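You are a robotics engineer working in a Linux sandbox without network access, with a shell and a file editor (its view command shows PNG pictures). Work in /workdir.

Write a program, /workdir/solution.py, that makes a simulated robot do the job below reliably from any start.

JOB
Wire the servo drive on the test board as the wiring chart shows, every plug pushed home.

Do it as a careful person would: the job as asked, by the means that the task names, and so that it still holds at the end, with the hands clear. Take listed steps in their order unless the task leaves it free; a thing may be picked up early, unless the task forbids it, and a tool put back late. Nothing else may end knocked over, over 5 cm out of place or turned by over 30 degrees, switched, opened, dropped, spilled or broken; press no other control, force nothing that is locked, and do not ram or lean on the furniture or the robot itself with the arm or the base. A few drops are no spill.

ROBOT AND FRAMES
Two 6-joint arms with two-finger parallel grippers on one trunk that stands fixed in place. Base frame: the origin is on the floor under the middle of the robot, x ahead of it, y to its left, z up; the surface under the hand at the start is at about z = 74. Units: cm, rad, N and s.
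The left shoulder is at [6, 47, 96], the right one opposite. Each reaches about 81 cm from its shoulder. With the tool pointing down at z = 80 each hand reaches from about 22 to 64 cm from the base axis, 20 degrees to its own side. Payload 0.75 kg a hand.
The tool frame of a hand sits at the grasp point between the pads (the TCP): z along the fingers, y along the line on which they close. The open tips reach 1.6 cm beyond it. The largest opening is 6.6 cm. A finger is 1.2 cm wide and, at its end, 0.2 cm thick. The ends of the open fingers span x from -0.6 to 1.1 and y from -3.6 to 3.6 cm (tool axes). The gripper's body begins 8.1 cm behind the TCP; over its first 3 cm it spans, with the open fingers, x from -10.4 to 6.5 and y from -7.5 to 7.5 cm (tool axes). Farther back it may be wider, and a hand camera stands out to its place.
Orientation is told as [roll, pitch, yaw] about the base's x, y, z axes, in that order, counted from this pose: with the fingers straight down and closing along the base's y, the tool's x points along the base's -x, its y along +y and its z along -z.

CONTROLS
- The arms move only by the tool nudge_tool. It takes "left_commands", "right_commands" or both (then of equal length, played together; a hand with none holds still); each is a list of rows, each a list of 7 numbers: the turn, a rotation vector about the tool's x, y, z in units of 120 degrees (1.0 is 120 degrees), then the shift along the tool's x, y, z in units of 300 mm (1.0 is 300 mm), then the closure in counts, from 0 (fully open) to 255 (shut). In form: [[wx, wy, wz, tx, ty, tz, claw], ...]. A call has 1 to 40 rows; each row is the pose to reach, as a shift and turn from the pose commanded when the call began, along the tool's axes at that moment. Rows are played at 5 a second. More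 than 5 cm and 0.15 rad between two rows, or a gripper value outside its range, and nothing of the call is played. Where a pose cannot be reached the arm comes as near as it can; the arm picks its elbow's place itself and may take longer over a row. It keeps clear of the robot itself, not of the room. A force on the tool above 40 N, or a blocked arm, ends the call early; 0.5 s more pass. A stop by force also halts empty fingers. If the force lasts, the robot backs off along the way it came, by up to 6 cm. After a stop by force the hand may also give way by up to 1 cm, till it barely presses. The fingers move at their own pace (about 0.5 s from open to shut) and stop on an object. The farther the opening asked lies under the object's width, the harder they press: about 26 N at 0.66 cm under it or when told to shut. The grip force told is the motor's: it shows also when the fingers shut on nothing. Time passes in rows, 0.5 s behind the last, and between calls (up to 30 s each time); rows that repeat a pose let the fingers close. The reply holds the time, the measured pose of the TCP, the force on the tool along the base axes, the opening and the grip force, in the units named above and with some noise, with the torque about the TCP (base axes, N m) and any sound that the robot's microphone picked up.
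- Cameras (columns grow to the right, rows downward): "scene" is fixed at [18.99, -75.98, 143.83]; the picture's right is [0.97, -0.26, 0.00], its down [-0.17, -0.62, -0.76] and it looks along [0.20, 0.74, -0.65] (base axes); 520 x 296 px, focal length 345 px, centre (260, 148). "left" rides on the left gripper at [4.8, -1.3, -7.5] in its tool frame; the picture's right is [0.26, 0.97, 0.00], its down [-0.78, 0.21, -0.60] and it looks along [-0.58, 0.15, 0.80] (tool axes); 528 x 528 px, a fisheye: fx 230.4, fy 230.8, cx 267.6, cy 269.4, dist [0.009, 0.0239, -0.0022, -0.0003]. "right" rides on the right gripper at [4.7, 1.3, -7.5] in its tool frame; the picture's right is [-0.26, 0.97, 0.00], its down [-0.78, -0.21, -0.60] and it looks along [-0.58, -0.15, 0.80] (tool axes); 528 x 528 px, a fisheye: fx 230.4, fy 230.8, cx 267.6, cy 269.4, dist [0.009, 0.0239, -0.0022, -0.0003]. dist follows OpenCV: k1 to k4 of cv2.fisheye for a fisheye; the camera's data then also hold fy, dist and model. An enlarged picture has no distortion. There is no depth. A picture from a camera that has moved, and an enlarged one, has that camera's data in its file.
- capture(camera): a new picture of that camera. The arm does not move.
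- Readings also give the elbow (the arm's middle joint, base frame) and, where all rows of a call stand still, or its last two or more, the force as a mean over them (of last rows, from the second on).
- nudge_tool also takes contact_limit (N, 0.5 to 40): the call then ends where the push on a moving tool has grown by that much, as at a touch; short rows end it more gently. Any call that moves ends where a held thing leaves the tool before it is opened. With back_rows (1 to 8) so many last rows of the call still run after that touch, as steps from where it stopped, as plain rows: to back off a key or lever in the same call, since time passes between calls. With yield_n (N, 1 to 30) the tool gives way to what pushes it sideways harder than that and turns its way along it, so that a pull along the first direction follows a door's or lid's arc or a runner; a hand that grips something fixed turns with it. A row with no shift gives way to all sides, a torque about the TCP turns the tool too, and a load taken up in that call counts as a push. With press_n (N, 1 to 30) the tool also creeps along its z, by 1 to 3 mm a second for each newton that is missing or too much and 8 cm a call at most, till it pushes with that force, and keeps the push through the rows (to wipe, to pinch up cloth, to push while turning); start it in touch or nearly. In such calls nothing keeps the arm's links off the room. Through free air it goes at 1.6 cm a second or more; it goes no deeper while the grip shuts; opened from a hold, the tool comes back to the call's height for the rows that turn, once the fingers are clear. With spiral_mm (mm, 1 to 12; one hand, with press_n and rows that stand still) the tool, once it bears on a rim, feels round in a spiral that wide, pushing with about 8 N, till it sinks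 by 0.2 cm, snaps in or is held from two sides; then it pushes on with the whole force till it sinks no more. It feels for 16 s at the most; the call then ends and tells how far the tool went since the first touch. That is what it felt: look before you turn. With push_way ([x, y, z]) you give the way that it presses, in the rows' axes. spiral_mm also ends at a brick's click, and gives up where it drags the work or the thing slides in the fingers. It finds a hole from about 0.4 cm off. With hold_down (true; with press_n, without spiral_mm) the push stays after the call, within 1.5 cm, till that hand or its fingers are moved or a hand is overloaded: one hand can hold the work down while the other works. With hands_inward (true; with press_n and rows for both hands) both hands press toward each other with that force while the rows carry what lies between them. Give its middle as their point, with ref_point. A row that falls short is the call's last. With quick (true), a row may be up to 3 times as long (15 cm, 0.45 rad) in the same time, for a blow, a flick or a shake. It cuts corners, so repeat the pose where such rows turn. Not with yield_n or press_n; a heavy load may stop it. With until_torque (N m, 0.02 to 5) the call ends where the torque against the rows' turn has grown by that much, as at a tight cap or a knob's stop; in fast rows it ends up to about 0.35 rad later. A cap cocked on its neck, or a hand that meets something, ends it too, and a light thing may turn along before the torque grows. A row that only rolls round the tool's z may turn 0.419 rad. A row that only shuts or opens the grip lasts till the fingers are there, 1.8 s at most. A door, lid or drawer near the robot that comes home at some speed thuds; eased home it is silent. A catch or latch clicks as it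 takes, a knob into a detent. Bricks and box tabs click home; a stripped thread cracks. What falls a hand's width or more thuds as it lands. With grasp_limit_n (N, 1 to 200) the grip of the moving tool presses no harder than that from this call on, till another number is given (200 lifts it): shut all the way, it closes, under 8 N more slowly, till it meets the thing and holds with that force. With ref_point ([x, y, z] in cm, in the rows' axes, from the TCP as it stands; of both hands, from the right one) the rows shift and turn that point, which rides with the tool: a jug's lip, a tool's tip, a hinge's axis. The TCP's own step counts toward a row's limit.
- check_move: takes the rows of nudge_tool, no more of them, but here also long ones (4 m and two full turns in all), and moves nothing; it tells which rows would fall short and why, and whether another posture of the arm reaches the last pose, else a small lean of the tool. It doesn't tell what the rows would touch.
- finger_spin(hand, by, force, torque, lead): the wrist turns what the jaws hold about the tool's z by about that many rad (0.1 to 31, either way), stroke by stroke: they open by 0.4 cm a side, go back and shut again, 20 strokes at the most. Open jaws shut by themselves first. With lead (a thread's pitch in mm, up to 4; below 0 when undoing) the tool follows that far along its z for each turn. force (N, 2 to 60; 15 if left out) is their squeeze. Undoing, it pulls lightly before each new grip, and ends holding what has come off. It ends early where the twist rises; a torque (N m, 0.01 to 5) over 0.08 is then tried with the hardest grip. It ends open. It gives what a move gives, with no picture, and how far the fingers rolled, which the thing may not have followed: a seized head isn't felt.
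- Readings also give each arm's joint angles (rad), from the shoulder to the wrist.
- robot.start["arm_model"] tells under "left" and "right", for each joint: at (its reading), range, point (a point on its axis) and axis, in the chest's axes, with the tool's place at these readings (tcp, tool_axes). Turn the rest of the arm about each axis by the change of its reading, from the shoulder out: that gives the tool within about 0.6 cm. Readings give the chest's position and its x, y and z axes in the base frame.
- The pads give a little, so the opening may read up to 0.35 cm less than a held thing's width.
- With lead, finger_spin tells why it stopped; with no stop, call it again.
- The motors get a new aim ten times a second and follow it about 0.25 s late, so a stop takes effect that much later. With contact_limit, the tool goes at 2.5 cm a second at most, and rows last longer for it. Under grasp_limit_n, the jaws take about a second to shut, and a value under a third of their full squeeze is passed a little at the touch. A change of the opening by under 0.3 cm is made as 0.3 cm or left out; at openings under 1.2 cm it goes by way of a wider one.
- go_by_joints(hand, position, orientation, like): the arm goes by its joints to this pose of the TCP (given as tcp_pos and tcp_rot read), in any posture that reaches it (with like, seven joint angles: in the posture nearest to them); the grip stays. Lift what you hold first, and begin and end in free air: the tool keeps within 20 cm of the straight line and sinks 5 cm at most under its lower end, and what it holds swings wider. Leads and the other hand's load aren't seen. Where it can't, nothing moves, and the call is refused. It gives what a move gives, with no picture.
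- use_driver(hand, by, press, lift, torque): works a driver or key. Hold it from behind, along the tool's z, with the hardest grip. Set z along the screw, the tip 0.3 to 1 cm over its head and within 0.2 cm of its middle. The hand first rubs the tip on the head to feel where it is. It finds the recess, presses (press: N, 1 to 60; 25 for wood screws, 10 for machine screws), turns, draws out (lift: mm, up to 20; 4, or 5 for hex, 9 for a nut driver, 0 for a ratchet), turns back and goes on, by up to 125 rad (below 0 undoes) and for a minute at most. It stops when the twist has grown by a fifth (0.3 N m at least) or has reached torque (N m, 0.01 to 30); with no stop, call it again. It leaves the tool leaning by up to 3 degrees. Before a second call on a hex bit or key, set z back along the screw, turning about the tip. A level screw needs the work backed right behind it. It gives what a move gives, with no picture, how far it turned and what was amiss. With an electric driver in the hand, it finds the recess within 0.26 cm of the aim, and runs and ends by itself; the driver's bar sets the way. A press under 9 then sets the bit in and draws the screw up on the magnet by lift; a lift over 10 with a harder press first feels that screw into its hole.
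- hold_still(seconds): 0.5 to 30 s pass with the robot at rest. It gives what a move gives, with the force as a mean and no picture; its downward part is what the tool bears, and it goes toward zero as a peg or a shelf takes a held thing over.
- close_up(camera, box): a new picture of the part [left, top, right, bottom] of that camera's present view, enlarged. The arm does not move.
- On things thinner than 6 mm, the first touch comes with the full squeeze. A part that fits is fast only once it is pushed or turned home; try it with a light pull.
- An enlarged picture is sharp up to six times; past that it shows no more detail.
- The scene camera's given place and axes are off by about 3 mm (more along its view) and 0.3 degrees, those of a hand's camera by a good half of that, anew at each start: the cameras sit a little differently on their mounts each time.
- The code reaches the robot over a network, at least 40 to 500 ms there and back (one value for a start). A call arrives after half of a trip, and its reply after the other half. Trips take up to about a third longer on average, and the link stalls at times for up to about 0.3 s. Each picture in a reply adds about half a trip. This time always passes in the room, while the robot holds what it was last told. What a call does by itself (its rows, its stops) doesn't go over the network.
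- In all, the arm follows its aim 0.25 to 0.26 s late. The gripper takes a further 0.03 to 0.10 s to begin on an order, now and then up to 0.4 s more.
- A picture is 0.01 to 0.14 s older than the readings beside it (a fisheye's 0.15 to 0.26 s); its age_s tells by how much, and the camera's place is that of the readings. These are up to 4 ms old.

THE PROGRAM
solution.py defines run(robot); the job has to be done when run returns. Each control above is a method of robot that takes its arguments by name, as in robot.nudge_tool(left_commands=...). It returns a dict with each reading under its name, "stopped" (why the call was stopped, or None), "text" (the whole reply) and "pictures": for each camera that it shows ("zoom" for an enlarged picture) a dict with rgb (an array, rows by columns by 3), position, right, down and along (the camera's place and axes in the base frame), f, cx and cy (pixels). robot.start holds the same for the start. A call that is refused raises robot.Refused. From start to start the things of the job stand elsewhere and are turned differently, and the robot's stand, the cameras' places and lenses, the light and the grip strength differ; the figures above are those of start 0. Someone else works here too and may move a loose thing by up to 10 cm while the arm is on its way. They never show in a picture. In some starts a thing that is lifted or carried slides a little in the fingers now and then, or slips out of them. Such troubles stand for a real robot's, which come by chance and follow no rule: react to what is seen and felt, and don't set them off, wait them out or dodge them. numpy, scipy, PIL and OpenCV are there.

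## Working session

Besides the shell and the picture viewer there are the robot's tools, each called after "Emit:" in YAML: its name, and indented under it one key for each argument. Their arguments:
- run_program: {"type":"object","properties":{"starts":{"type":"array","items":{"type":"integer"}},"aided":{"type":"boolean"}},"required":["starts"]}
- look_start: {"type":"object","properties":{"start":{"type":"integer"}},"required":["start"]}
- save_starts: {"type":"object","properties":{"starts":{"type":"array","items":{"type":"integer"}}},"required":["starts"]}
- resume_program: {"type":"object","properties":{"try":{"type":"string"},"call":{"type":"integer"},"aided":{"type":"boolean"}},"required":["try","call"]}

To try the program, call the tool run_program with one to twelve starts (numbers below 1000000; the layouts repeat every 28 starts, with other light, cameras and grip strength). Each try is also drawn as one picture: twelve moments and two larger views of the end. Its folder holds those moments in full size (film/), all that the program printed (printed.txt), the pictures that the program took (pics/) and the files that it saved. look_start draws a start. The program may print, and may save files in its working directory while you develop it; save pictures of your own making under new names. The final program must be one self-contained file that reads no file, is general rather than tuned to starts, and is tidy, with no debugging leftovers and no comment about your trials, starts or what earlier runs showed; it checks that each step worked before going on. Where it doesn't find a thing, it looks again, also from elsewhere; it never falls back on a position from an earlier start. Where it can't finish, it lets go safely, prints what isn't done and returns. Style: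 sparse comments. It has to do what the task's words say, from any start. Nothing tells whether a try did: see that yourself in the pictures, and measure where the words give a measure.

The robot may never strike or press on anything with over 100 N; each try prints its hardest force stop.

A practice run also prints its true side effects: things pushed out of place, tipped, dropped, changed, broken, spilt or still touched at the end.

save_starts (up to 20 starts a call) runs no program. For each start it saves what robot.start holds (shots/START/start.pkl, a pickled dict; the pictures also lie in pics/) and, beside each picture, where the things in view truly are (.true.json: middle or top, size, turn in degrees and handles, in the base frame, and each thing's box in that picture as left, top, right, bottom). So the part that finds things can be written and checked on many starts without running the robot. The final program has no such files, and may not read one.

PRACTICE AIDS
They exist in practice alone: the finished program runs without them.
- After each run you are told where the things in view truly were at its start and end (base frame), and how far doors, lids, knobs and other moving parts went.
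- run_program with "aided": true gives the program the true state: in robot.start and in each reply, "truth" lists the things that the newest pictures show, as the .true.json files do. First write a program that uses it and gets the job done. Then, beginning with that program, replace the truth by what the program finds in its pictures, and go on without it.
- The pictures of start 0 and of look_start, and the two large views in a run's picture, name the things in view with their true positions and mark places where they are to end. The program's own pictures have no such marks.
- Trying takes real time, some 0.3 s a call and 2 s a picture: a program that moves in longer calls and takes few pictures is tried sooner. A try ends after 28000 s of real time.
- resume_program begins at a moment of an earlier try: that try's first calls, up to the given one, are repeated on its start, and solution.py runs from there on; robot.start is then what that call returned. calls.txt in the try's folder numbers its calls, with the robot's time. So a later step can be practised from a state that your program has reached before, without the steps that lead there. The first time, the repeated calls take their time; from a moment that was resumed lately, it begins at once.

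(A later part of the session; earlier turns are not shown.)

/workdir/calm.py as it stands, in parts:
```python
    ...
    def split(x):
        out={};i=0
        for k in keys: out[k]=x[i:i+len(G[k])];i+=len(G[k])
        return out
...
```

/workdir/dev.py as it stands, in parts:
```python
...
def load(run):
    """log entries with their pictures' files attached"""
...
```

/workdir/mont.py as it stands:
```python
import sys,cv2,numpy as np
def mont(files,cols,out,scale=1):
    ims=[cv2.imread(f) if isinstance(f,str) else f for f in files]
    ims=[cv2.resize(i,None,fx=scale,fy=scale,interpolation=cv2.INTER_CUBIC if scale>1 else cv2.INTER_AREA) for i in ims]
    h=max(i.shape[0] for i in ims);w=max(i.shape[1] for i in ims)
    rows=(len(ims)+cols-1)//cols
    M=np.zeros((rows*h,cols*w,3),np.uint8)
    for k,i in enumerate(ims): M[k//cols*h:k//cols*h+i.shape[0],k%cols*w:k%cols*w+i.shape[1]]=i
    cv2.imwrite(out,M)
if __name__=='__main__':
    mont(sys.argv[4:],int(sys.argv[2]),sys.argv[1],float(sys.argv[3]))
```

View /workdir/runs/027_start46/film.png

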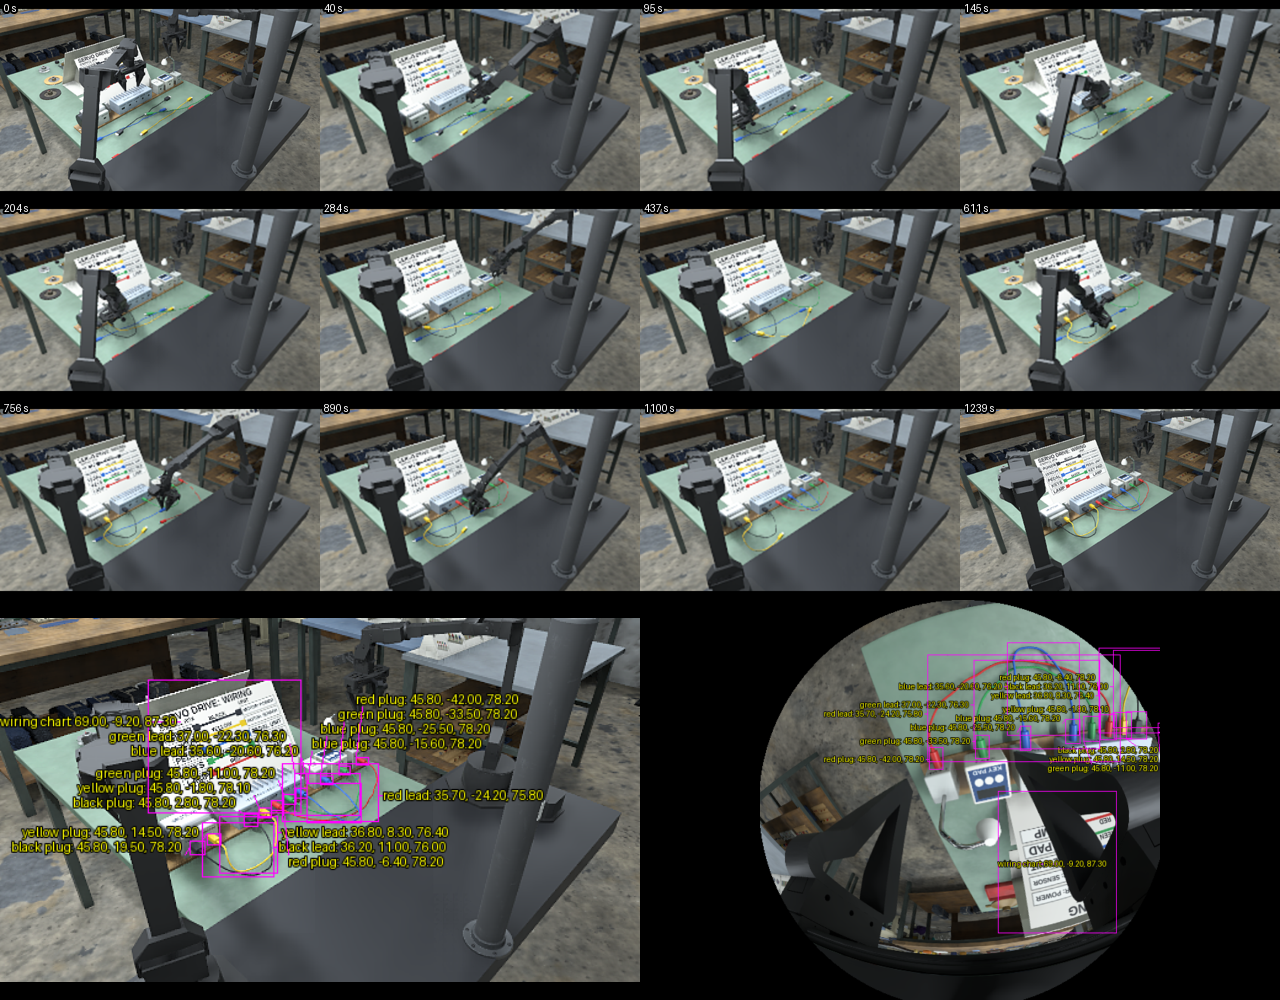

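```bash
cd /workdir && cat pic.py caps.py; sed -n 1,212p src/d_plugs.py
```

```text
import sys
from dev import *
# pic.py cols scale run:call ...   first picture at or after that call
cache={};ims=[]
for a in sys.argv[3:]:
    r,c=a.split(':');r='runs/'+r.replace('s','_start')
    log=cache.setdefault(r,None) or [x for x in load(r) if x[0]!='note'];cache[r]=log
    i,f=[(i,p['file']) for i,(n,kw,e) in enumerate(log) if i>=int(c) for p in e.get('pictures',{}).values()][0]
    im=cv2.imread(f);cv2.putText(im,f"{r[9:]} {i}",(3,20),0,0.7,(0,255,255),2);ims.append(im)
mont(ims,int(sys.argv[1]),'v/a.png',float(sys.argv[2]))
import sys,pickle
log=[x for x in pickle.load(open('runs/'+sys.argv[1].replace('s','_start')+'/log.pkl','rb')) if x[0]!='note']
print(' '.join(f"{i}{log[i][1]['camera'][0]}" for i in range(int(sys.argv[2]),int(sys.argv[3])) if log[i][0]=='capture'))
# ---------------------------------------------------------------- plugs

BODY, TIP = 3.2, 1.0
# Width and height, or the diameter, of each plug's body and of its tip.
SHAPES = {"POWER": ((2.2, 1.5), (1.8, 0.85)), "SENSOR": ((1.6, 1.4), (1.2, 0.65)),
          "PEDAL": ((1.6,), (0.95,)), "KEYS": ((1.6,), (0.95,)), "LAMP": ((1.6,), (0.55,))}
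NOSE = BODY / 2 + TIP
COLOURS = ("black", "yellow", "blue", "green", "red")
TABLE_RGB = np.array([125.0, 145.0, 120.0])
TABLE_AREA = grid((-1.0, 38.0, TABLE), -EY, -EX, 162, 51, 0.5)


def prism(size, rear, front, bevel):
    """Corners of a box or cylinder along x, with bevelled edges."""
    if len(size) == 1:
        circle = np.stack([f(np.arange(20) * np.pi / 10) for f in (np.cos, np.sin)], -1)
        ends, middle = circle * (size[0] / 2 - bevel), circle * size[0] / 2
    else:
        square, half = np.array([[1, 1], [1, -1], [-1, -1], [-1, 1]]), np.array(size) / 2
        ends, middle = square * (half - bevel), np.r_[square * (half - [bevel, 0]), square * (half - [0, bevel])]
    return np.array([(x, *p) for x, ring in ((rear, ends), (rear + bevel, middle), (front - bevel, middle), (front, ends))
                     for p in ring])


def rounded_box(size, radius):
    ways = unit(np.array([way for way in np.ndindex(3, 3, 3) if max(way) == 2]))
    corner = np.array(size) / 2 - radius * (1 - ways)
    return np.concatenate([corner * (2 * np.array(signs) - 1) for signs in np.ndindex(2, 2, 2)])


BOOT = prism((0.85,), -BODY / 2 - 3, -BODY / 2, 0)


class Lead:
    """A lead with its two sockets. A plug's frame sits in the middle of its body, with x toward the tip."""

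    def __init__(self, word, colour, on_edge=False):
        self.word, self.colour = word, colour
        size, tip = (part[::-1] if on_edge else part for part in SHAPES[word])
        self.width, self.height, self.flat = size[0], size[-1], len(size) == 2
        self.body = rounded_box((BODY, *size), 0.25) if self.flat else prism(size, -BODY / 2, BODY / 2, 0.06)
        self.tip = prism(tip, BODY / 2, NOSE, 0.03)
        self.sockets = sorted((y for name, y in SOCKETS if name == word), key=abs, reverse=True)
        self.span = 51.0 if word == "LAMP" else 37.5  # from the middle of one plug to that of the other
        self.filled = {}  # for each socket with a plug in it: whether that is home

    @property
    def side(self):
        """Toward which side the end lies that is plugged in first."""
        return np.sign(self.sockets[0] - self.sockets[1])

    def free(self):
        return [y for y in self.sockets if y not in self.filled]

    def lying(self, x, y, yaw):
        return frame(turn(EZ * yaw), [x, y, TABLE + self.height / 2])


def plugged(y, depth=TIP, z=0.0):
    """A plug whose tip is that deep in the socket at y."""
    return frame(np.eye(3), [depth - NOSE, y, z])


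def rolled(angle):
    return frame(turn(EX * angle), np.zeros(3))


def bearing(P):
    return np.arctan2(P[1, 0], P[0, 0])


def ramp(value, low, high):
    return np.clip((value - low) / (high - low), 0, 1).astype(np.float32)


def table_gains(view):
    """Colour gains that give the table its standard colour; None if too little of it shows."""
    rgb, inside = view.sample(TABLE_AREA)
    seen = rgb[inside & view.past_fingers(TABLE_AREA)].astype(float) + 1
    if len(seen) < 300:
        return None
    return TABLE_RGB / np.median(seen / seen[:, 1:2], axis=0) / np.percentile(seen[:, 1], 60)


def colour_maps(rgb, gains):
    """For each colour, how much every pixel looks like it (0 to 1)."""
    r, g, b = np.moveaxis(cv2.GaussianBlur(rgb * gains.astype(np.float32), (0, 0), 0.6), -1, 0)
    total = r + g + b + 20
    tint = cv2.GaussianBlur((g - (r + b) / 2) / total, (0, 0), 0.8)
    top = np.maximum(np.maximum(r, g), b)
    spread = (top - np.minimum(np.minimum(r, g), b)) / total
    like = cv2.resize(ramp(np.abs(tint - 0.06), 0.035, 0.02) * ramp(spread, 0.16, 0.12) * ramp(g, 40, 80), (66, 66),
                      interpolation=cv2.INTER_AREA)
    small = cv2.resize(g, (66, 66), interpolation=cv2.INTER_AREA)
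    level = cv2.GaussianBlur(like ** 2 * small, (0, 0), 3) + 0.002 * TABLE_RGB[1]
    light = g / cv2.resize(level / (cv2.GaussianBlur(like ** 2, (0, 0), 3) + 0.002), g.shape[::-1])
    return {"red": ramp((r - np.maximum(g, b)) / total, 0.0, 0.33),
            "yellow": ramp((np.minimum(r, g) - b) / total, 0.03, 0.22) * ramp(light, 0.3, 0.6),
            "green": ramp((g - np.maximum(r, b)) / total, 0.06, 0.21),
            "blue": ramp((b - np.maximum(r, g)) / total, -0.03, 0.2),
            "black": ramp(light, 1.0, 0.72) * ramp(tint, 0.06, 0.02) * ramp(spread, 0.2, 0.1),
            "black cord": ramp(light * top / (g + 1), 0.72, 0.5) * ramp(tint, 0.075, 0.05) * ramp(spread, 0.16, 0.1),
            "white": ramp((r - g) / total, -0.04, -0.012) * ramp(light, 0.8, 1.0) * ramp(spread, 0.18, 0.11)}


def cord(view, colour):
    """The colour map that suits a thin cord."""
    return view.maps.get(colour + " cord", view.maps[colour])


def share_of(view, leads, points):
    """The share of these points that shows any of these leads."""
    seen = [view.sample(points[None], cord(view, lead.colour))[0] for lead in leads]
    return (ramp(np.max(seen, axis=0), 0.35, 0.7) * view.past_fingers(points)).mean() if leads else 0.0


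def fit_plug(view, lead, T, spread, reach, with_tip=False, pivot=0.0):
    """Refines a plug's pose on the board from its outline; also returns the share of it that agrees."""
    start = inverse(view.T) @ T
    free = np.flatnonzero(spread)

    def place(x):
        step = np.zeros(6)
        step[free] = x
        step[:3] += pivot * (EX - turn(step[3:])[:, 0])
        return stepped(start, step)

    def edges_of(x):
        here = place(x)
        points, normals = hull_points(view, here, lead.body, 64)
        boot = view.pixels(apply(here, BOOT))
        keep = ~within(view.pixels(apply(here, points)), boot)
        groups = [(view, view.maps[lead.colour], place, points[keep], normals[keep])]
        if with_tip:
            points, normals = hull_points(view, here, lead.tip, 48)
            keep = ~within(view.pixels(apply(here, points)), view.pixels(apply(here, lead.body)))
            if keep.sum() > 3:
                groups.append((view, view.maps["white"], place, points[keep], normals[keep]))
        return groups

    x, agreement = fit_outline(edges_of, np.asarray(spread)[free], np.repeat(np.geomspace(reach, 0.07, 5), 2))
    return view.T @ place(x), agreement


def best_fit(view, lead, starts, *arguments, **options):
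    """The fit that agrees best, of those from several starting poses; the first has a slight edge."""
    fits = [fit_plug(view, lead, T, *arguments, **options) for T in starts]
    return max(fits, key=lambda fit: fit[1] + 0.02 * (fit is fits[0]))


def within(uv, corners):
    outline = cv2.convexHull(corners.astype(np.float32))
    return np.array([cv2.pointPolygonTest(outline, (float(u), float(v)), False) >= 0 for u, v in uv])


def patch(xs, ys):
    return np.array([(x, y, 0.0) for x in xs for y in ys])


def plug_scores(view, lead, poses):
    """How well a plug at each pose explains the colours: on its body and boot, and not round it."""
    half = lead.width / 2

    def mean(image, points):
        uv = view.project(np.einsum("nij,kj->nki", poses[:, :3, :3], points) + poses[:, None, :3, 3])
        return cv2.remap(image, uv.astype(np.float32), None, cv2.INTER_LINEAR).mean(1)

    own, top = view.maps[lead.colour], 0.35 * EZ
    body = mean(own, patch(np.linspace(-1.3, 1.3, 7), np.array([-1, 0, 1]) * (half - 0.25)))
    boot = mean(own, patch([-2.0, -2.4, -2.9], [0]))
    flanks = mean(own, patch([-1.2, 0, 1.2], [-half - 0.8, half + 0.8]))
    behind = mean(own, patch([-2.6, -3.1], [-0.8, 0.8]))
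    tip = patch([2.2, 2.5], [-0.35, 0, 0.35]) + top * lead.flat
    score = body + 0.3 * (boot - 1) - 0.5 * flanks - 0.3 * behind - 0.4 * mean(own, tip)
    if lead.flat:
        score += (0.5 if lead.colour == "black" else 0.2) * (mean(view.maps["white"], tip) - 0.8)
    return score


def find_plugs(view, lead):
    """Plugs of this lead that lie on the table: score and pose, the best first."""
    pitch = 0.2
    area = grid((-0.4, 37.8, TABLE + 0.8), -EY, -EX, 402, 130, pitch)
    own, inside = view.sample(area, view.maps[lead.colour])
    usable = inside & view.past_fingers(area) & (np.linalg.norm(area - view.T[:3, 3], axis=-1) < 1.7 * (view.T[2, 3] - TABLE))
    disc = cv2.getStructuringElement(cv2.MORPH_ELLIPSE, (9, 9)).astype(np.float32)
    thick = cv2.filter2D(np.clip(own, 0, 1) * usable, -1, disc / disc.sum(), borderType=cv2.BORDER_CONSTANT)
    found = []
    for _ in range(8):
        _, best, _, (u, v) = cv2.minMaxLoc(thick)
        if best < 0.42:
            break
        cv2.circle(thick, (u, v), 13, 0, -1)
        x, y, _ = area[v, u]
        poses = np.array([stepped(lead.lying(x, y, yaw), [along, across, 0, 0, 0, 0])
                          for yaw in np.arange(32) * np.pi / 16
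                          for along in np.arange(-1.2, 1.3, 0.3) for across in (-0.3, 0, 0.3)])
        T = poses[np.argmax(plug_scores(view, lead, poses))]
        T, agreement = fit_plug(view, lead, T, [0.4, 0.4, 0.08, 0, 0, 0.2], 0.4)
        score = plug_scores(view, lead, T[None])[0] + 0.5 * (agreement - 0.7)
        ends = apply(T, patch([-2.6, 2.6], [-1, 1]))
        if score > 0.3 and (view.shows(view.project(ends)) & view.past_fingers(ends)).all():
            found.append((score, T))
    return distinct(found)


def distinct(found):
    kept = []
    for score, T in sorted(found, key=lambda item: -item[0]):
        if all(np.linalg.norm(T[:2, 3] - other[:2, 3]) > 1.5 + 1.2 * (score < 0.55) for _, other in kept):
            kept.append((score, T))
    return kept
```

```bash
cd /workdir && cat > lo.py <<'E'
import sys,re,glob,pickle
from dev import *
ims=[]
for r in sorted(sum((glob.glob(f'runs/{n}_start*') for n in sys.argv[1:]),[])):
    L=open(r+'/o.txt').read().split('\n')
    log=None
    for k,l in enumerate(L):
        if 'lies over' in l:
            nxt=next((int(x.split()[2]) for x in L[k:] if x.startswith('== call')),None)
            if nxt is None: continue
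            log=log or [x for x in load(r) if x[0]!='note']
            caps=[i for i in range(nxt) if log[i][0]=='capture']
            i=caps[-3]
            f=list(log[i][2]['pictures'].values())[0].get('file')
            plan=[x for x in L[:k] if x.startswith('PLAN')][-1].split()[1]
            al=[x for x in L[k-4:k] if 'along' in x]
            print(r[5:],i,plan,' '.join(re.sub(r'\s+',' ',a.split('along')[1]).replace('True','').replace('False','X') for a in al))
            if not f: continue
            im=cv2.imread(f)
            if im is None: continue
            im=cv2.resize(im[100:360,134:394],(390,390),interpolation=cv2.INTER_CUBIC)
            cv2.putText(im,f"{r[9:]} {i} {plan}",(3,20),0,0.7,(0,255,255),2);ims.append(im)
mont(ims,5,'v/a.png',0.8)
E
python3 lo.py 027
```

```text
027_start1 261 blue  -0.55 [0.38 0.16 0.3 ]   -0.1 [0.34 0.13 0.32]   -1.0 [0.32 0.15 0.16]   0.35 [0.21 0.11 0.27] 
027_start1 386 green  -0.55 [0. 0.06 0.35]   -0.1 [0. 0.03 0.23] X  -1.0 [0. 0.08 0.47]   0.35 [0. 0.01 0.1 ] X
027_start18 305 blue  -0.55 [0. 0.38 0.1 ]   -0.1 [0. 0.4 0.22]   -1.0 [0. 0.35 0. ]   0.35 [0. 0.4 0.33] 
027_start18 350 blue  -0.55 [0. 0.28 0.06]   -0.1 [0. 0.32 0.14]   -1.0 [0. 0.24 0.06]   0.35 [0. 0.33 0.21] 
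027_start18 395 blue  -0.55 [0. 0.16 0.15]   -0.1 [0. 0.14 0.23]   -1.0 [0. 0.15 0.08]   0.35 [0. 0.11 0.28] 
027_start2 41 yellow  -0.55 [0. 0. 0.33]   -0.1 [0. 0. 0.33]   -1.0 [0. 0. 0.37]   0.35 [0. 0. 0.33] 
027_start2 195 yellow  -0.55 [0. 0.09 0.29]   -0.1 [0. 0.08 0.4 ]   -1.0 [0. 0.11 0.17]   0.35 [0. 0.06 0.45] 
027_start2 240 yellow  -0.55 [0. 0.09 0.24]   -0.1 [0. 0.07 0.3 ]   -1.0 [0. 0.1 0.17]   0.35 [0. 0.06 0.28] 
027_start20 362 red  -0.55 [0.44 0.35 0.17]   -0.1 [0.37 0.32 0.2 ]   -1.0 [0.49 0.36 0.21]   0.35 [0.31 0.26 0.22] 
027_start4 108 black  -0.55 [0. 0. 0.35]   -0.1 [0. 0. 0.32]   -1.0 [0. 0. 0.3]   0.35 [0. 0. 0.31] 
027_start4 269 blue  -0.55 [0. 0.13 0. ]   -0.1 [0. 0.13 0.02]   -1.0 [0. 0.11 0. ]   0.35 [0. 0.13 0.08] 
027_start4 472 red  -0.55 [0. 0.34 0. ]   -0.1 [0. 0.39 0. ]   -1.0 [0. 0.32 0. ]   0.35 [0. 0.45 0.07] 
027_start4 509 red  -0.55 [0. 0.36 0. ]   -0.1 [0. 0.4 0.07]   -1.0 [0. 0.32 0. ]   0.35 [0. 0.45 0.26] 
027_start4 528 red  -0.55 [0. 0.14 0. ]   -0.1 [0. 0.15 0. ]   -1.0 [0. 0.14 0. ]   0.35 [0. 0.17 0. ] 
027_start46 248 yellow  -0.55 [0. 0.47 0.11]   -0.1 [0. 0.5 0.15] X  -1.0 [0. 0.43 0.07]   0.35 [0. 0.55 0.16] X
027_start46 329 yellow  -0.55 [0. 0.03 0.3 ]   -0.1 [0. 0.01 0.29]   -1.0 [0. 0.06 0.3 ] X  0.35 [0. 0. 0.29] 
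027_start46 372 yellow  -0.55 [0. 0.11 0.49]   -0.1 [0. 0.09 0.5 ]   -1.0 [0. 0.12 0.46]   0.35 [0. 0.08 0.5 ] 
027_start46 415 yellow  -0.55 [0. 0.09 0.5 ]   -0.1 [0. 0.08 0.5 ]   -1.0 [0. 0.1 0.45]   0.35 [0. 0.05 0.49] 
027_start46 543 blue  -0.55 [0.14 0.51 0.09]   -0.1 [0.06 0.51 0.25]   -1.0 [0.23 0.49 0. ]   0.35 [0. 0.49 0.36] 
027_start46 680 yellow  -0.55 [0. 0.08 0.46]   -0.1 [0. 0.06 0.43]   -1.0 [0. 0.09 0.44]   0.35 [0. 0.04 0.35] 
027_start48 365 red  -0.55 [0.29 0.2 0.18]   -0.1 [0.26 0.19 0.21]   -1.0 [0.31 0.27 0.17]   0.35 [0.19 0.21 0.18] 
027_start6 75 yellow  -0.55 [0. 0. 0.59]   -0.1 [0. 0. 0.5]   -1.0 [0. 0.02 0.63]   0.35 [0. 0. 0.38] 
027_start7 114 black  -0.55 [0. 0. 0.47]   -0.1 [0. 0. 0.53]   -1.0 [0. 0. 0.42]   0.35 [0. 0. 0.54] 
```

View /workdir/v/a.png

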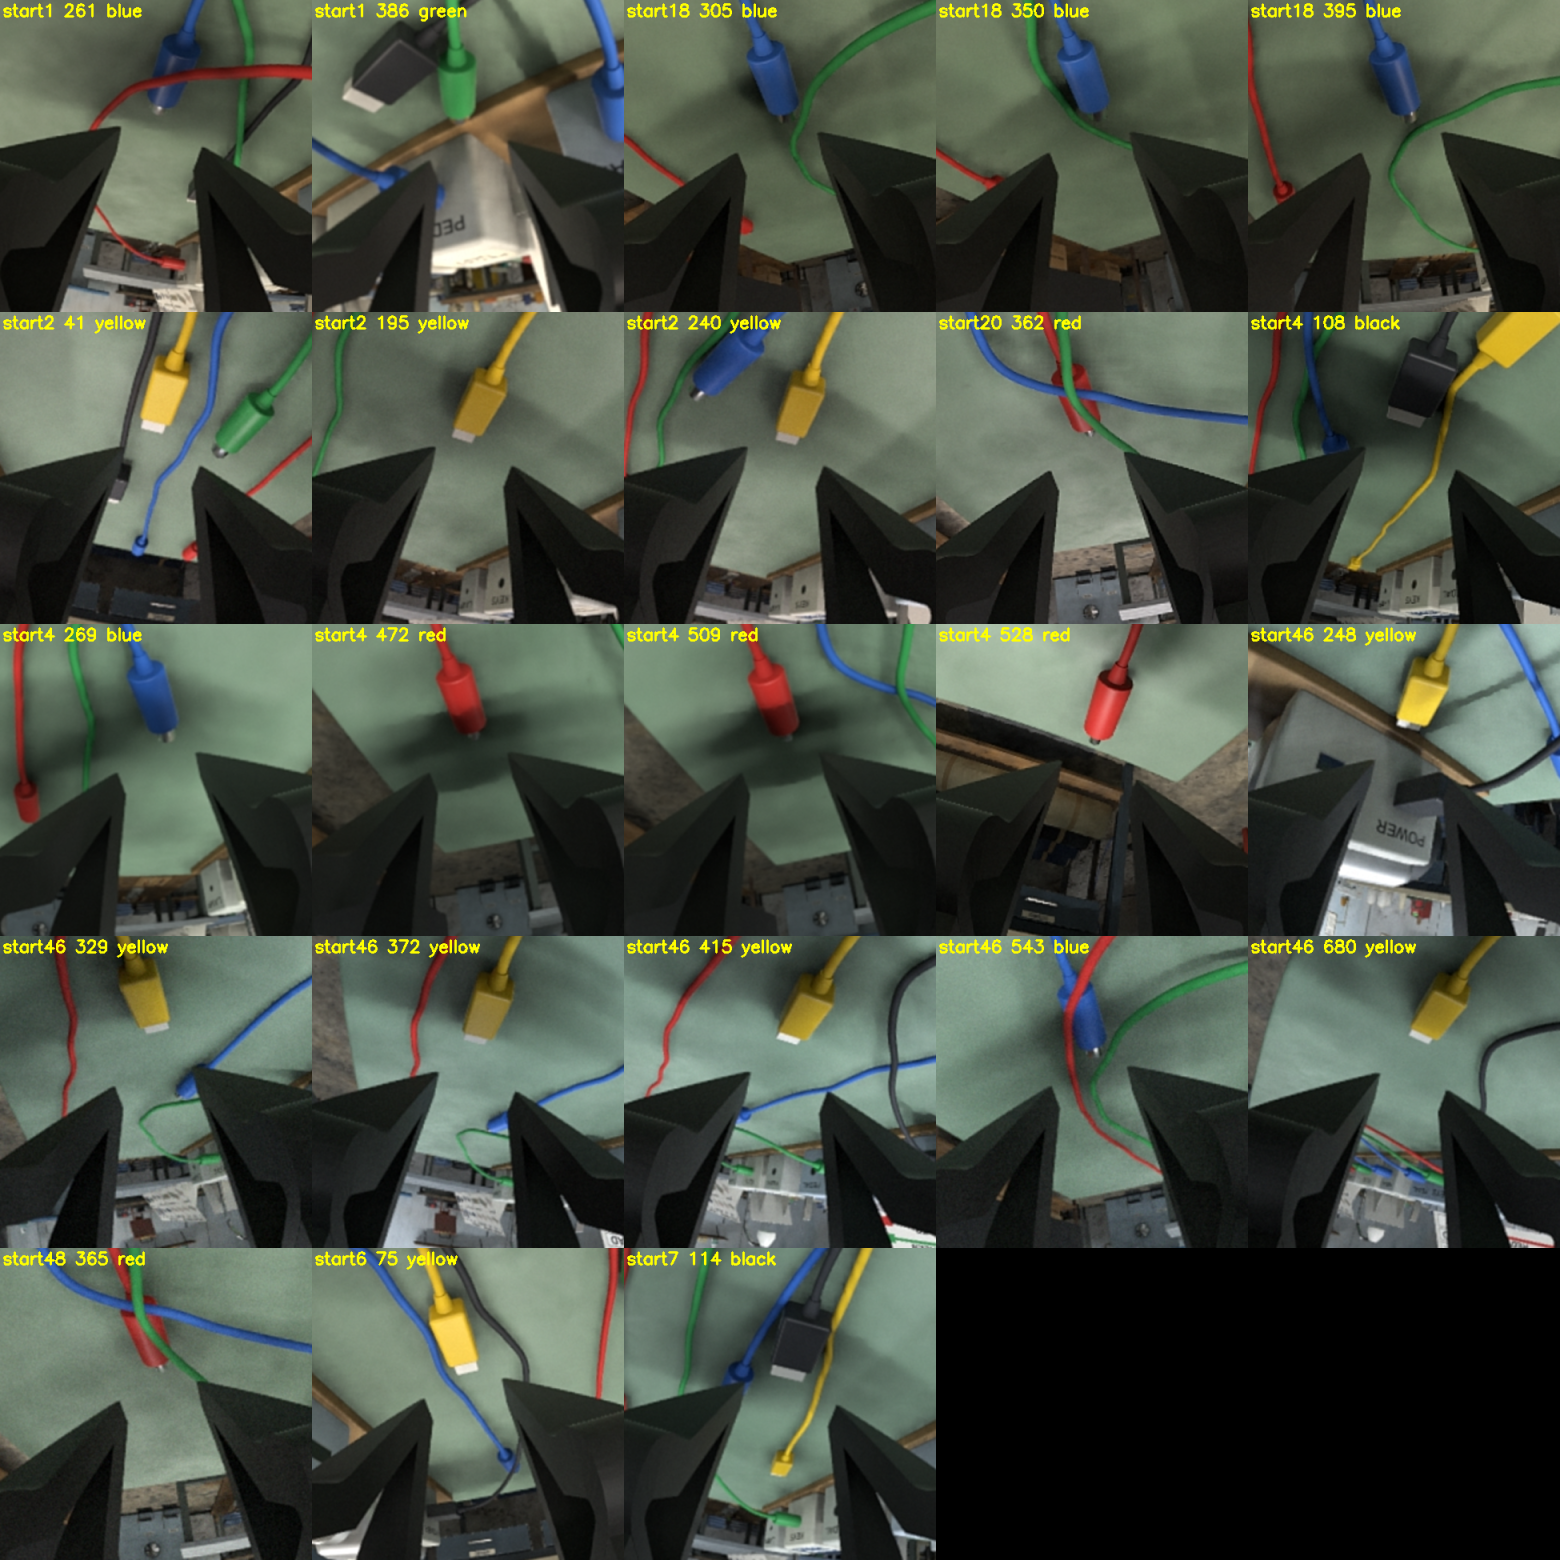

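```bash
cd /workdir && cat dev.py sv.py tw.py
```

```text
import pickle,glob,json,cv2,numpy as np
from kin import *
from mont import mont
np.set_printoptions(precision=3,suppress=True,linewidth=200)
def load(run):
    """log entries with their pictures' files attached"""
    log=pickle.load(open(run+'/log.pkl','rb'))
    files=sorted(glob.glob(run+'/pics/*.png'),key=lambda f:int(f.split('/')[-1].split('_')[0]))
    later=[f for f in files if not f.split('/')[-1].startswith('000_')];k=0
    for name,kw,e in log:
        for c,p in e.get('pictures',{}).items():
            if name=='start': p['file']=f'{run}/pics/000_{c}.png'
            else:
                p['file']=later[k] if k<len(later) else None;k+=1
                assert p['file'] is None or p['file'].endswith(c+'.png'),(p['file'],c)
    return log
def withrgb(p):
    return dict(p,rgb=cv2.imread(p['file'])[:,:,::-1].copy())
class Cam:
    def __init__(s,p):
        s.p=np.array(p['position'],float);R=np.array([p['right'],p['down'],p['along']],float).T
        u,_,v=np.linalg.svd(R);s.R=u@v
        s.f=np.array([p['f'],p.get('fy',p['f'])]);s.c=np.array([p['cx'],p['cy']])-0.5
        s.k=np.array(p['dist']) if p.get('model')=='fisheye' else None
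    def proj(s,P,R=None,p=None):
        X=(np.asarray(P)-(s.p if p is None else p))@(s.R if R is None else R)
        if s.k is None: return X[...,:2]/np.maximum(X[...,2:],1e-6)*s.f+s.c
        r=np.hypot(X[...,0],X[...,1])+1e-12;t=np.arctan2(r,X[...,2]);t2=t*t
        d=t*(1+t2*(s.k[0]+t2*(s.k[1]+t2*(s.k[2]+t2*s.k[3]))))
        return X[...,:2]*(d/r)[...,None]*s.f+s.c
    def ray(s,uv):
        m=(np.asarray(uv,float)-s.c)/s.f
        if s.k is None: X=np.concatenate([m,np.ones(m.shape[:-1]+(1,))],-1)
        else:
            d=np.linalg.norm(m,axis=-1)+1e-12;t=d.copy()
            for _ in range(8):
                t2=t*t;t=d/(1+t2*(s.k[0]+t2*(s.k[1]+t2*(s.k[2]+t2*s.k[3]))))
            X=np.concatenate([m*(np.sin(t)/d)[...,None],np.cos(t)[...,None]],-1)
        return X/np.linalg.norm(X,axis=-1,keepdims=True)@s.R.T
def views(run,cal=None,learn=True):
    """replays the calibration over a log; yields (index, view, entry of last move)"""
    import S
    log=load(run);cal=cal or S.Calibration();last=None;out=[];got=False
    for i,(n,kw,e) in enumerate(log):
        if 'left_tcp_pos' in e: last=e
        if n in('capture','close_up') and kw['camera']!='scene':
            h=kw['camera'];p=list(e['pictures'].values())[0]
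            q=S.joints_for(h,S.read_pose(last,h));v=S.View(withrgb(p),h,q,last[h+'_gripper_width']);v.file=p['file'];v.tool=S.read_pose(last,h);v.truth=e.get('truth');v.last=last
            if n=='capture':
                if not got: got=cal.acquire(v);v.n=99
                else: v.n=len(cal.observe(v,learn))
            else: v.T=out[-1].T if np.allclose(out[-1].read,v.read,atol=0.02) else cal.camera(v);v.n=-1
            out.append(v)
    return cal,out
def chain(run):
    """(hand, commanded q, measured q, wrench, entry) for each move"""
    import S
    from scipy.spatial.transform import Rotation
    log=load(run);aim={h:S.read_pose(log[0][2],h) for h in S.SIDE};out=[]
    for n,kw,e in log:
        if n=='go_by_joints': aim[kw['hand']]=S.frame(Rotation.from_euler('xyz',kw['orientation']).as_matrix()@S.DOWN,kw['position'])
        if n=='nudge_tool':
            for h in S.SIDE:
                if h+'_commands' in kw:
                    r=np.array(kw[h+'_commands'][-1]);aim[h]=S.stepped(aim[h],np.r_[r[3:6]*30,r[:3]*2*np.pi/3])
                    if e['stopped']: aim[h]=S.read_pose(e,h)
                    out.append((h,S.joints_for(h,aim[h]),S.joints_for(h,S.read_pose(e,h)),np.r_[e[h+'_ft_force'],e[h+'_moment']],e))
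    return out
def jac(h,q):
    import S
    T=S.forward(h,q);return np.array([np.r_[(S.forward(h,q+1e-5*d)[:3,3]-T[:3,3])/100,S.turn_of(S.forward(h,q+1e-5*d)[:3,:3]@T[:3,:3].T)]/1e-5 for d in np.eye(6)]).T
def overlays(run,scale=0.6):
    """zooms followed by a note with P (camera frame) and col"""
    import S
    log=load(run);ims=[];p=None
    for n,kw,e in log:
        if n in('close_up','capture'): p=list(e['pictures'].values())[0]
        if n=='note' and 'P' in kw and 'col' in kw and p['file']:
            v=S.View(withrgb(p),'left',None);im=(255*(v.rgb[:,:,::-1]/255.)**0.7).astype(np.uint8).copy()
            for C,c in ((S.BODIES,(255,0,255)),(S.TIPS,(0,0,255))):
                for u in v.pixels(S.apply(kw['P'],S.hull_points(v,kw['P'],C[kw['col']],50)[0])): cv2.circle(im,tuple(int(round(a)) for a in u),1+(n!='capture' and v.k is None),c,-1)
            cv2.putText(im,p['file'].split('/')[-1][:4]+' '+str(kw.get('txt','')),(5,25),0,0.8,(0,255,255),2)
            ims.append(cv2.resize(im,None,fx=scale,fy=scale,interpolation=cv2.INTER_AREA))
    return ims
def overlays(run,pick=lambda i,kw:True,scale=0.5,crop=True):
    import S
    log=load(run);ims=[];p=None
    for i,(n,kw,e) in enumerate(log):
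        if n in('close_up','capture'): p=list(e['pictures'].values())[0]
        if n=='note' and 'P' in kw and p['file'] and pick(i,kw):
            v=S.View(withrgb(p),'left',None);l=S.Lead(kw['word'],'');im=(255*(v.rgb[:,:,::-1]/255.)**0.75).astype(np.uint8).copy();k=1;o=np.zeros(2)
            if v.k is not None:
                c=np.clip(v.pixels(kw['P'][:3,3]),88,440).astype(int);o=c-88;k=3;im=cv2.resize(im[o[1]:o[1]+176,o[0]:o[0]+176],None,fx=3,fy=3,interpolation=cv2.INTER_CUBIC)
            for C,c in ((l.body,(255,0,255)),(l.tip,(0,0,255))):
                for u in v.pixels(S.apply(kw['P'],S.hull_points(v,kw['P'],C,40)[0])): cv2.circle(im,tuple(int(round(a)) for a in (u-o+.5)*k-.5),2,c,-1)
            im=cv2.resize(im,(int(528*scale),)*2,interpolation=cv2.INTER_AREA)
            cv2.putText(im,f"{i} {kw.get('txt','')}",(3,14),0,0.5,(0,255,255),1);ims.append(im)
    return ims
import sys,time,S
from dev import *
S.VERBOSE=False
BGR=dict(black=(90,90,90),yellow=(0,200,220),blue=(220,90,30),green=(40,190,40),red=(30,30,220))
cache={}
def getlog(r):
    r='runs/'+r.replace('s','_start')
    if r not in cache: cache[r]=load(r)
    return cache[r]
def state(r,call):
    """calibration, leads and the views after checkpoint `call`"""
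    log=getlog(r);n=-1;pt=None;vs=[];last=None
    for name,kw,e in log:
        if name!='note': n+=1
        if name=='note' and 'point' in kw:
            if pt is not None: break
            if n>=call:
                pt=kw['point'];cal=S.Calibration();cal.x,cal.P=pt['x'].copy(),pt['P'].copy();gains={h:a['gains'] for h,a in zip(S.SIDE,pt['arms'])}
        if 'left_tcp_pos' in e: last=e
        if pt is not None and name=='capture':
            h=kw['camera'];q=S.joints_for(h,S.read_pose(last,h));v=S.View(withrgb(e['pictures'][h]),h,q,last[h+'_gripper_width'])
            v.T=cal.camera(v);v.seat=S.inverse(cal.true(h,q,S.read_pose(last,h)))@v.T
            g=S.table_gains(v);gains[h]=gains[h] if g is None else g;v.maps=S.colour_maps(v.rgb,gains[h]);cal.observe(v);v.truth=last.get('truth');v.n=n;vs.append(v)
    leads=[]
    for w,c,f in pt['leads']: leads.append(S.Lead(w,c));leads[-1].filled=dict(f)
    return cal,leads,vs
def draw(sv,k=3,txt=''):
    im=np.zeros(sv.AREA.shape,np.float32)
    for c,m in sv.maps.items(): im+=m[...,None]*BGR[c]
    im=cv2.resize(np.clip(im,0,255).astype(np.uint8),None,fx=k,fy=k,interpolation=cv2.INTER_LINEAR)
    px=lambda P:(((sv.AREA[0,0,:2]-np.asarray(P)[...,:2])/sv.PITCH+.5)*k)[...,::-1].astype(np.int32)
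    for l,c in sv.courses.items():
        cv2.polylines(im,[px(c)],False,(255,255,255),1);cv2.circle(im,tuple(map(int,px(c[-1]))),5,(255,0,255),1)
        for P in sv.plugs[l]: cv2.polylines(im,[px(S.apply(P,[[-1.6,-1,0],[1.6,-1,0],[2.6,0,0],[1.6,1,0],[-1.6,1,0]]))],True,(255,255,0),1)
    cv2.putText(im,txt,(3,im.shape[0]-6),0,0.5,(255,255,255),1);cv2.line(im,(0,0),(im.shape[1],0),(255,255,255))
    return im,px
if __name__=='__main__':
    ims=[]
    for a in sys.argv[1:]:
        r,c=a.split(':');cal,leads,vs=state(r,int(c));t=time.time();sv=S.Survey(vs[:4],vs[:4],leads)
        under=' '.join(f'{l.colour[:3]}<{o.colour[:3]}' for l in sv.courses for o in sv.courses if o is not l and sv.lies_under(l,o))
        ims.append(draw(sv,3,f'{a} {under} {time.time()-t:.1f}s')[0])
    mont(ims,2,'v/a.png')
import S,sys,time,re
from sv import *
class R:
    Refused=KeyError;start=pickle.load(open('shots/22/start.pkl','rb'))
job=S.Job(R);ims=[]
for a in sys.argv[1:]:
    r,c,col=a.split(':');cal,leads,vs=state(r,int(c));job.cal.x=cal.x;job.leads[:]=leads
    hi=[v for v in vs[:5] if v.T[2,3]>25];hi=hi[-4:];sv=S.Survey(hi,hi,leads);lead=[l for l in leads if l.colour==col][0];y=lead.free()[0]
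    im,px=draw(sv,2,a)
    for seed in range(3):
        plan=job.planner.towing(job.arms,sv.pulls(lead,y,np.random.default_rng(seed)))
        if plan: p=S.apply(plan[1],1.6*S.EZ);cv2.arrowedLine(im,tuple(map(int,px(p))),tuple(map(int,px(p+plan[2]))),(255,0,255),1)
    ims.append(im)
mont(ims,2,'v/a.png',1.0)
```

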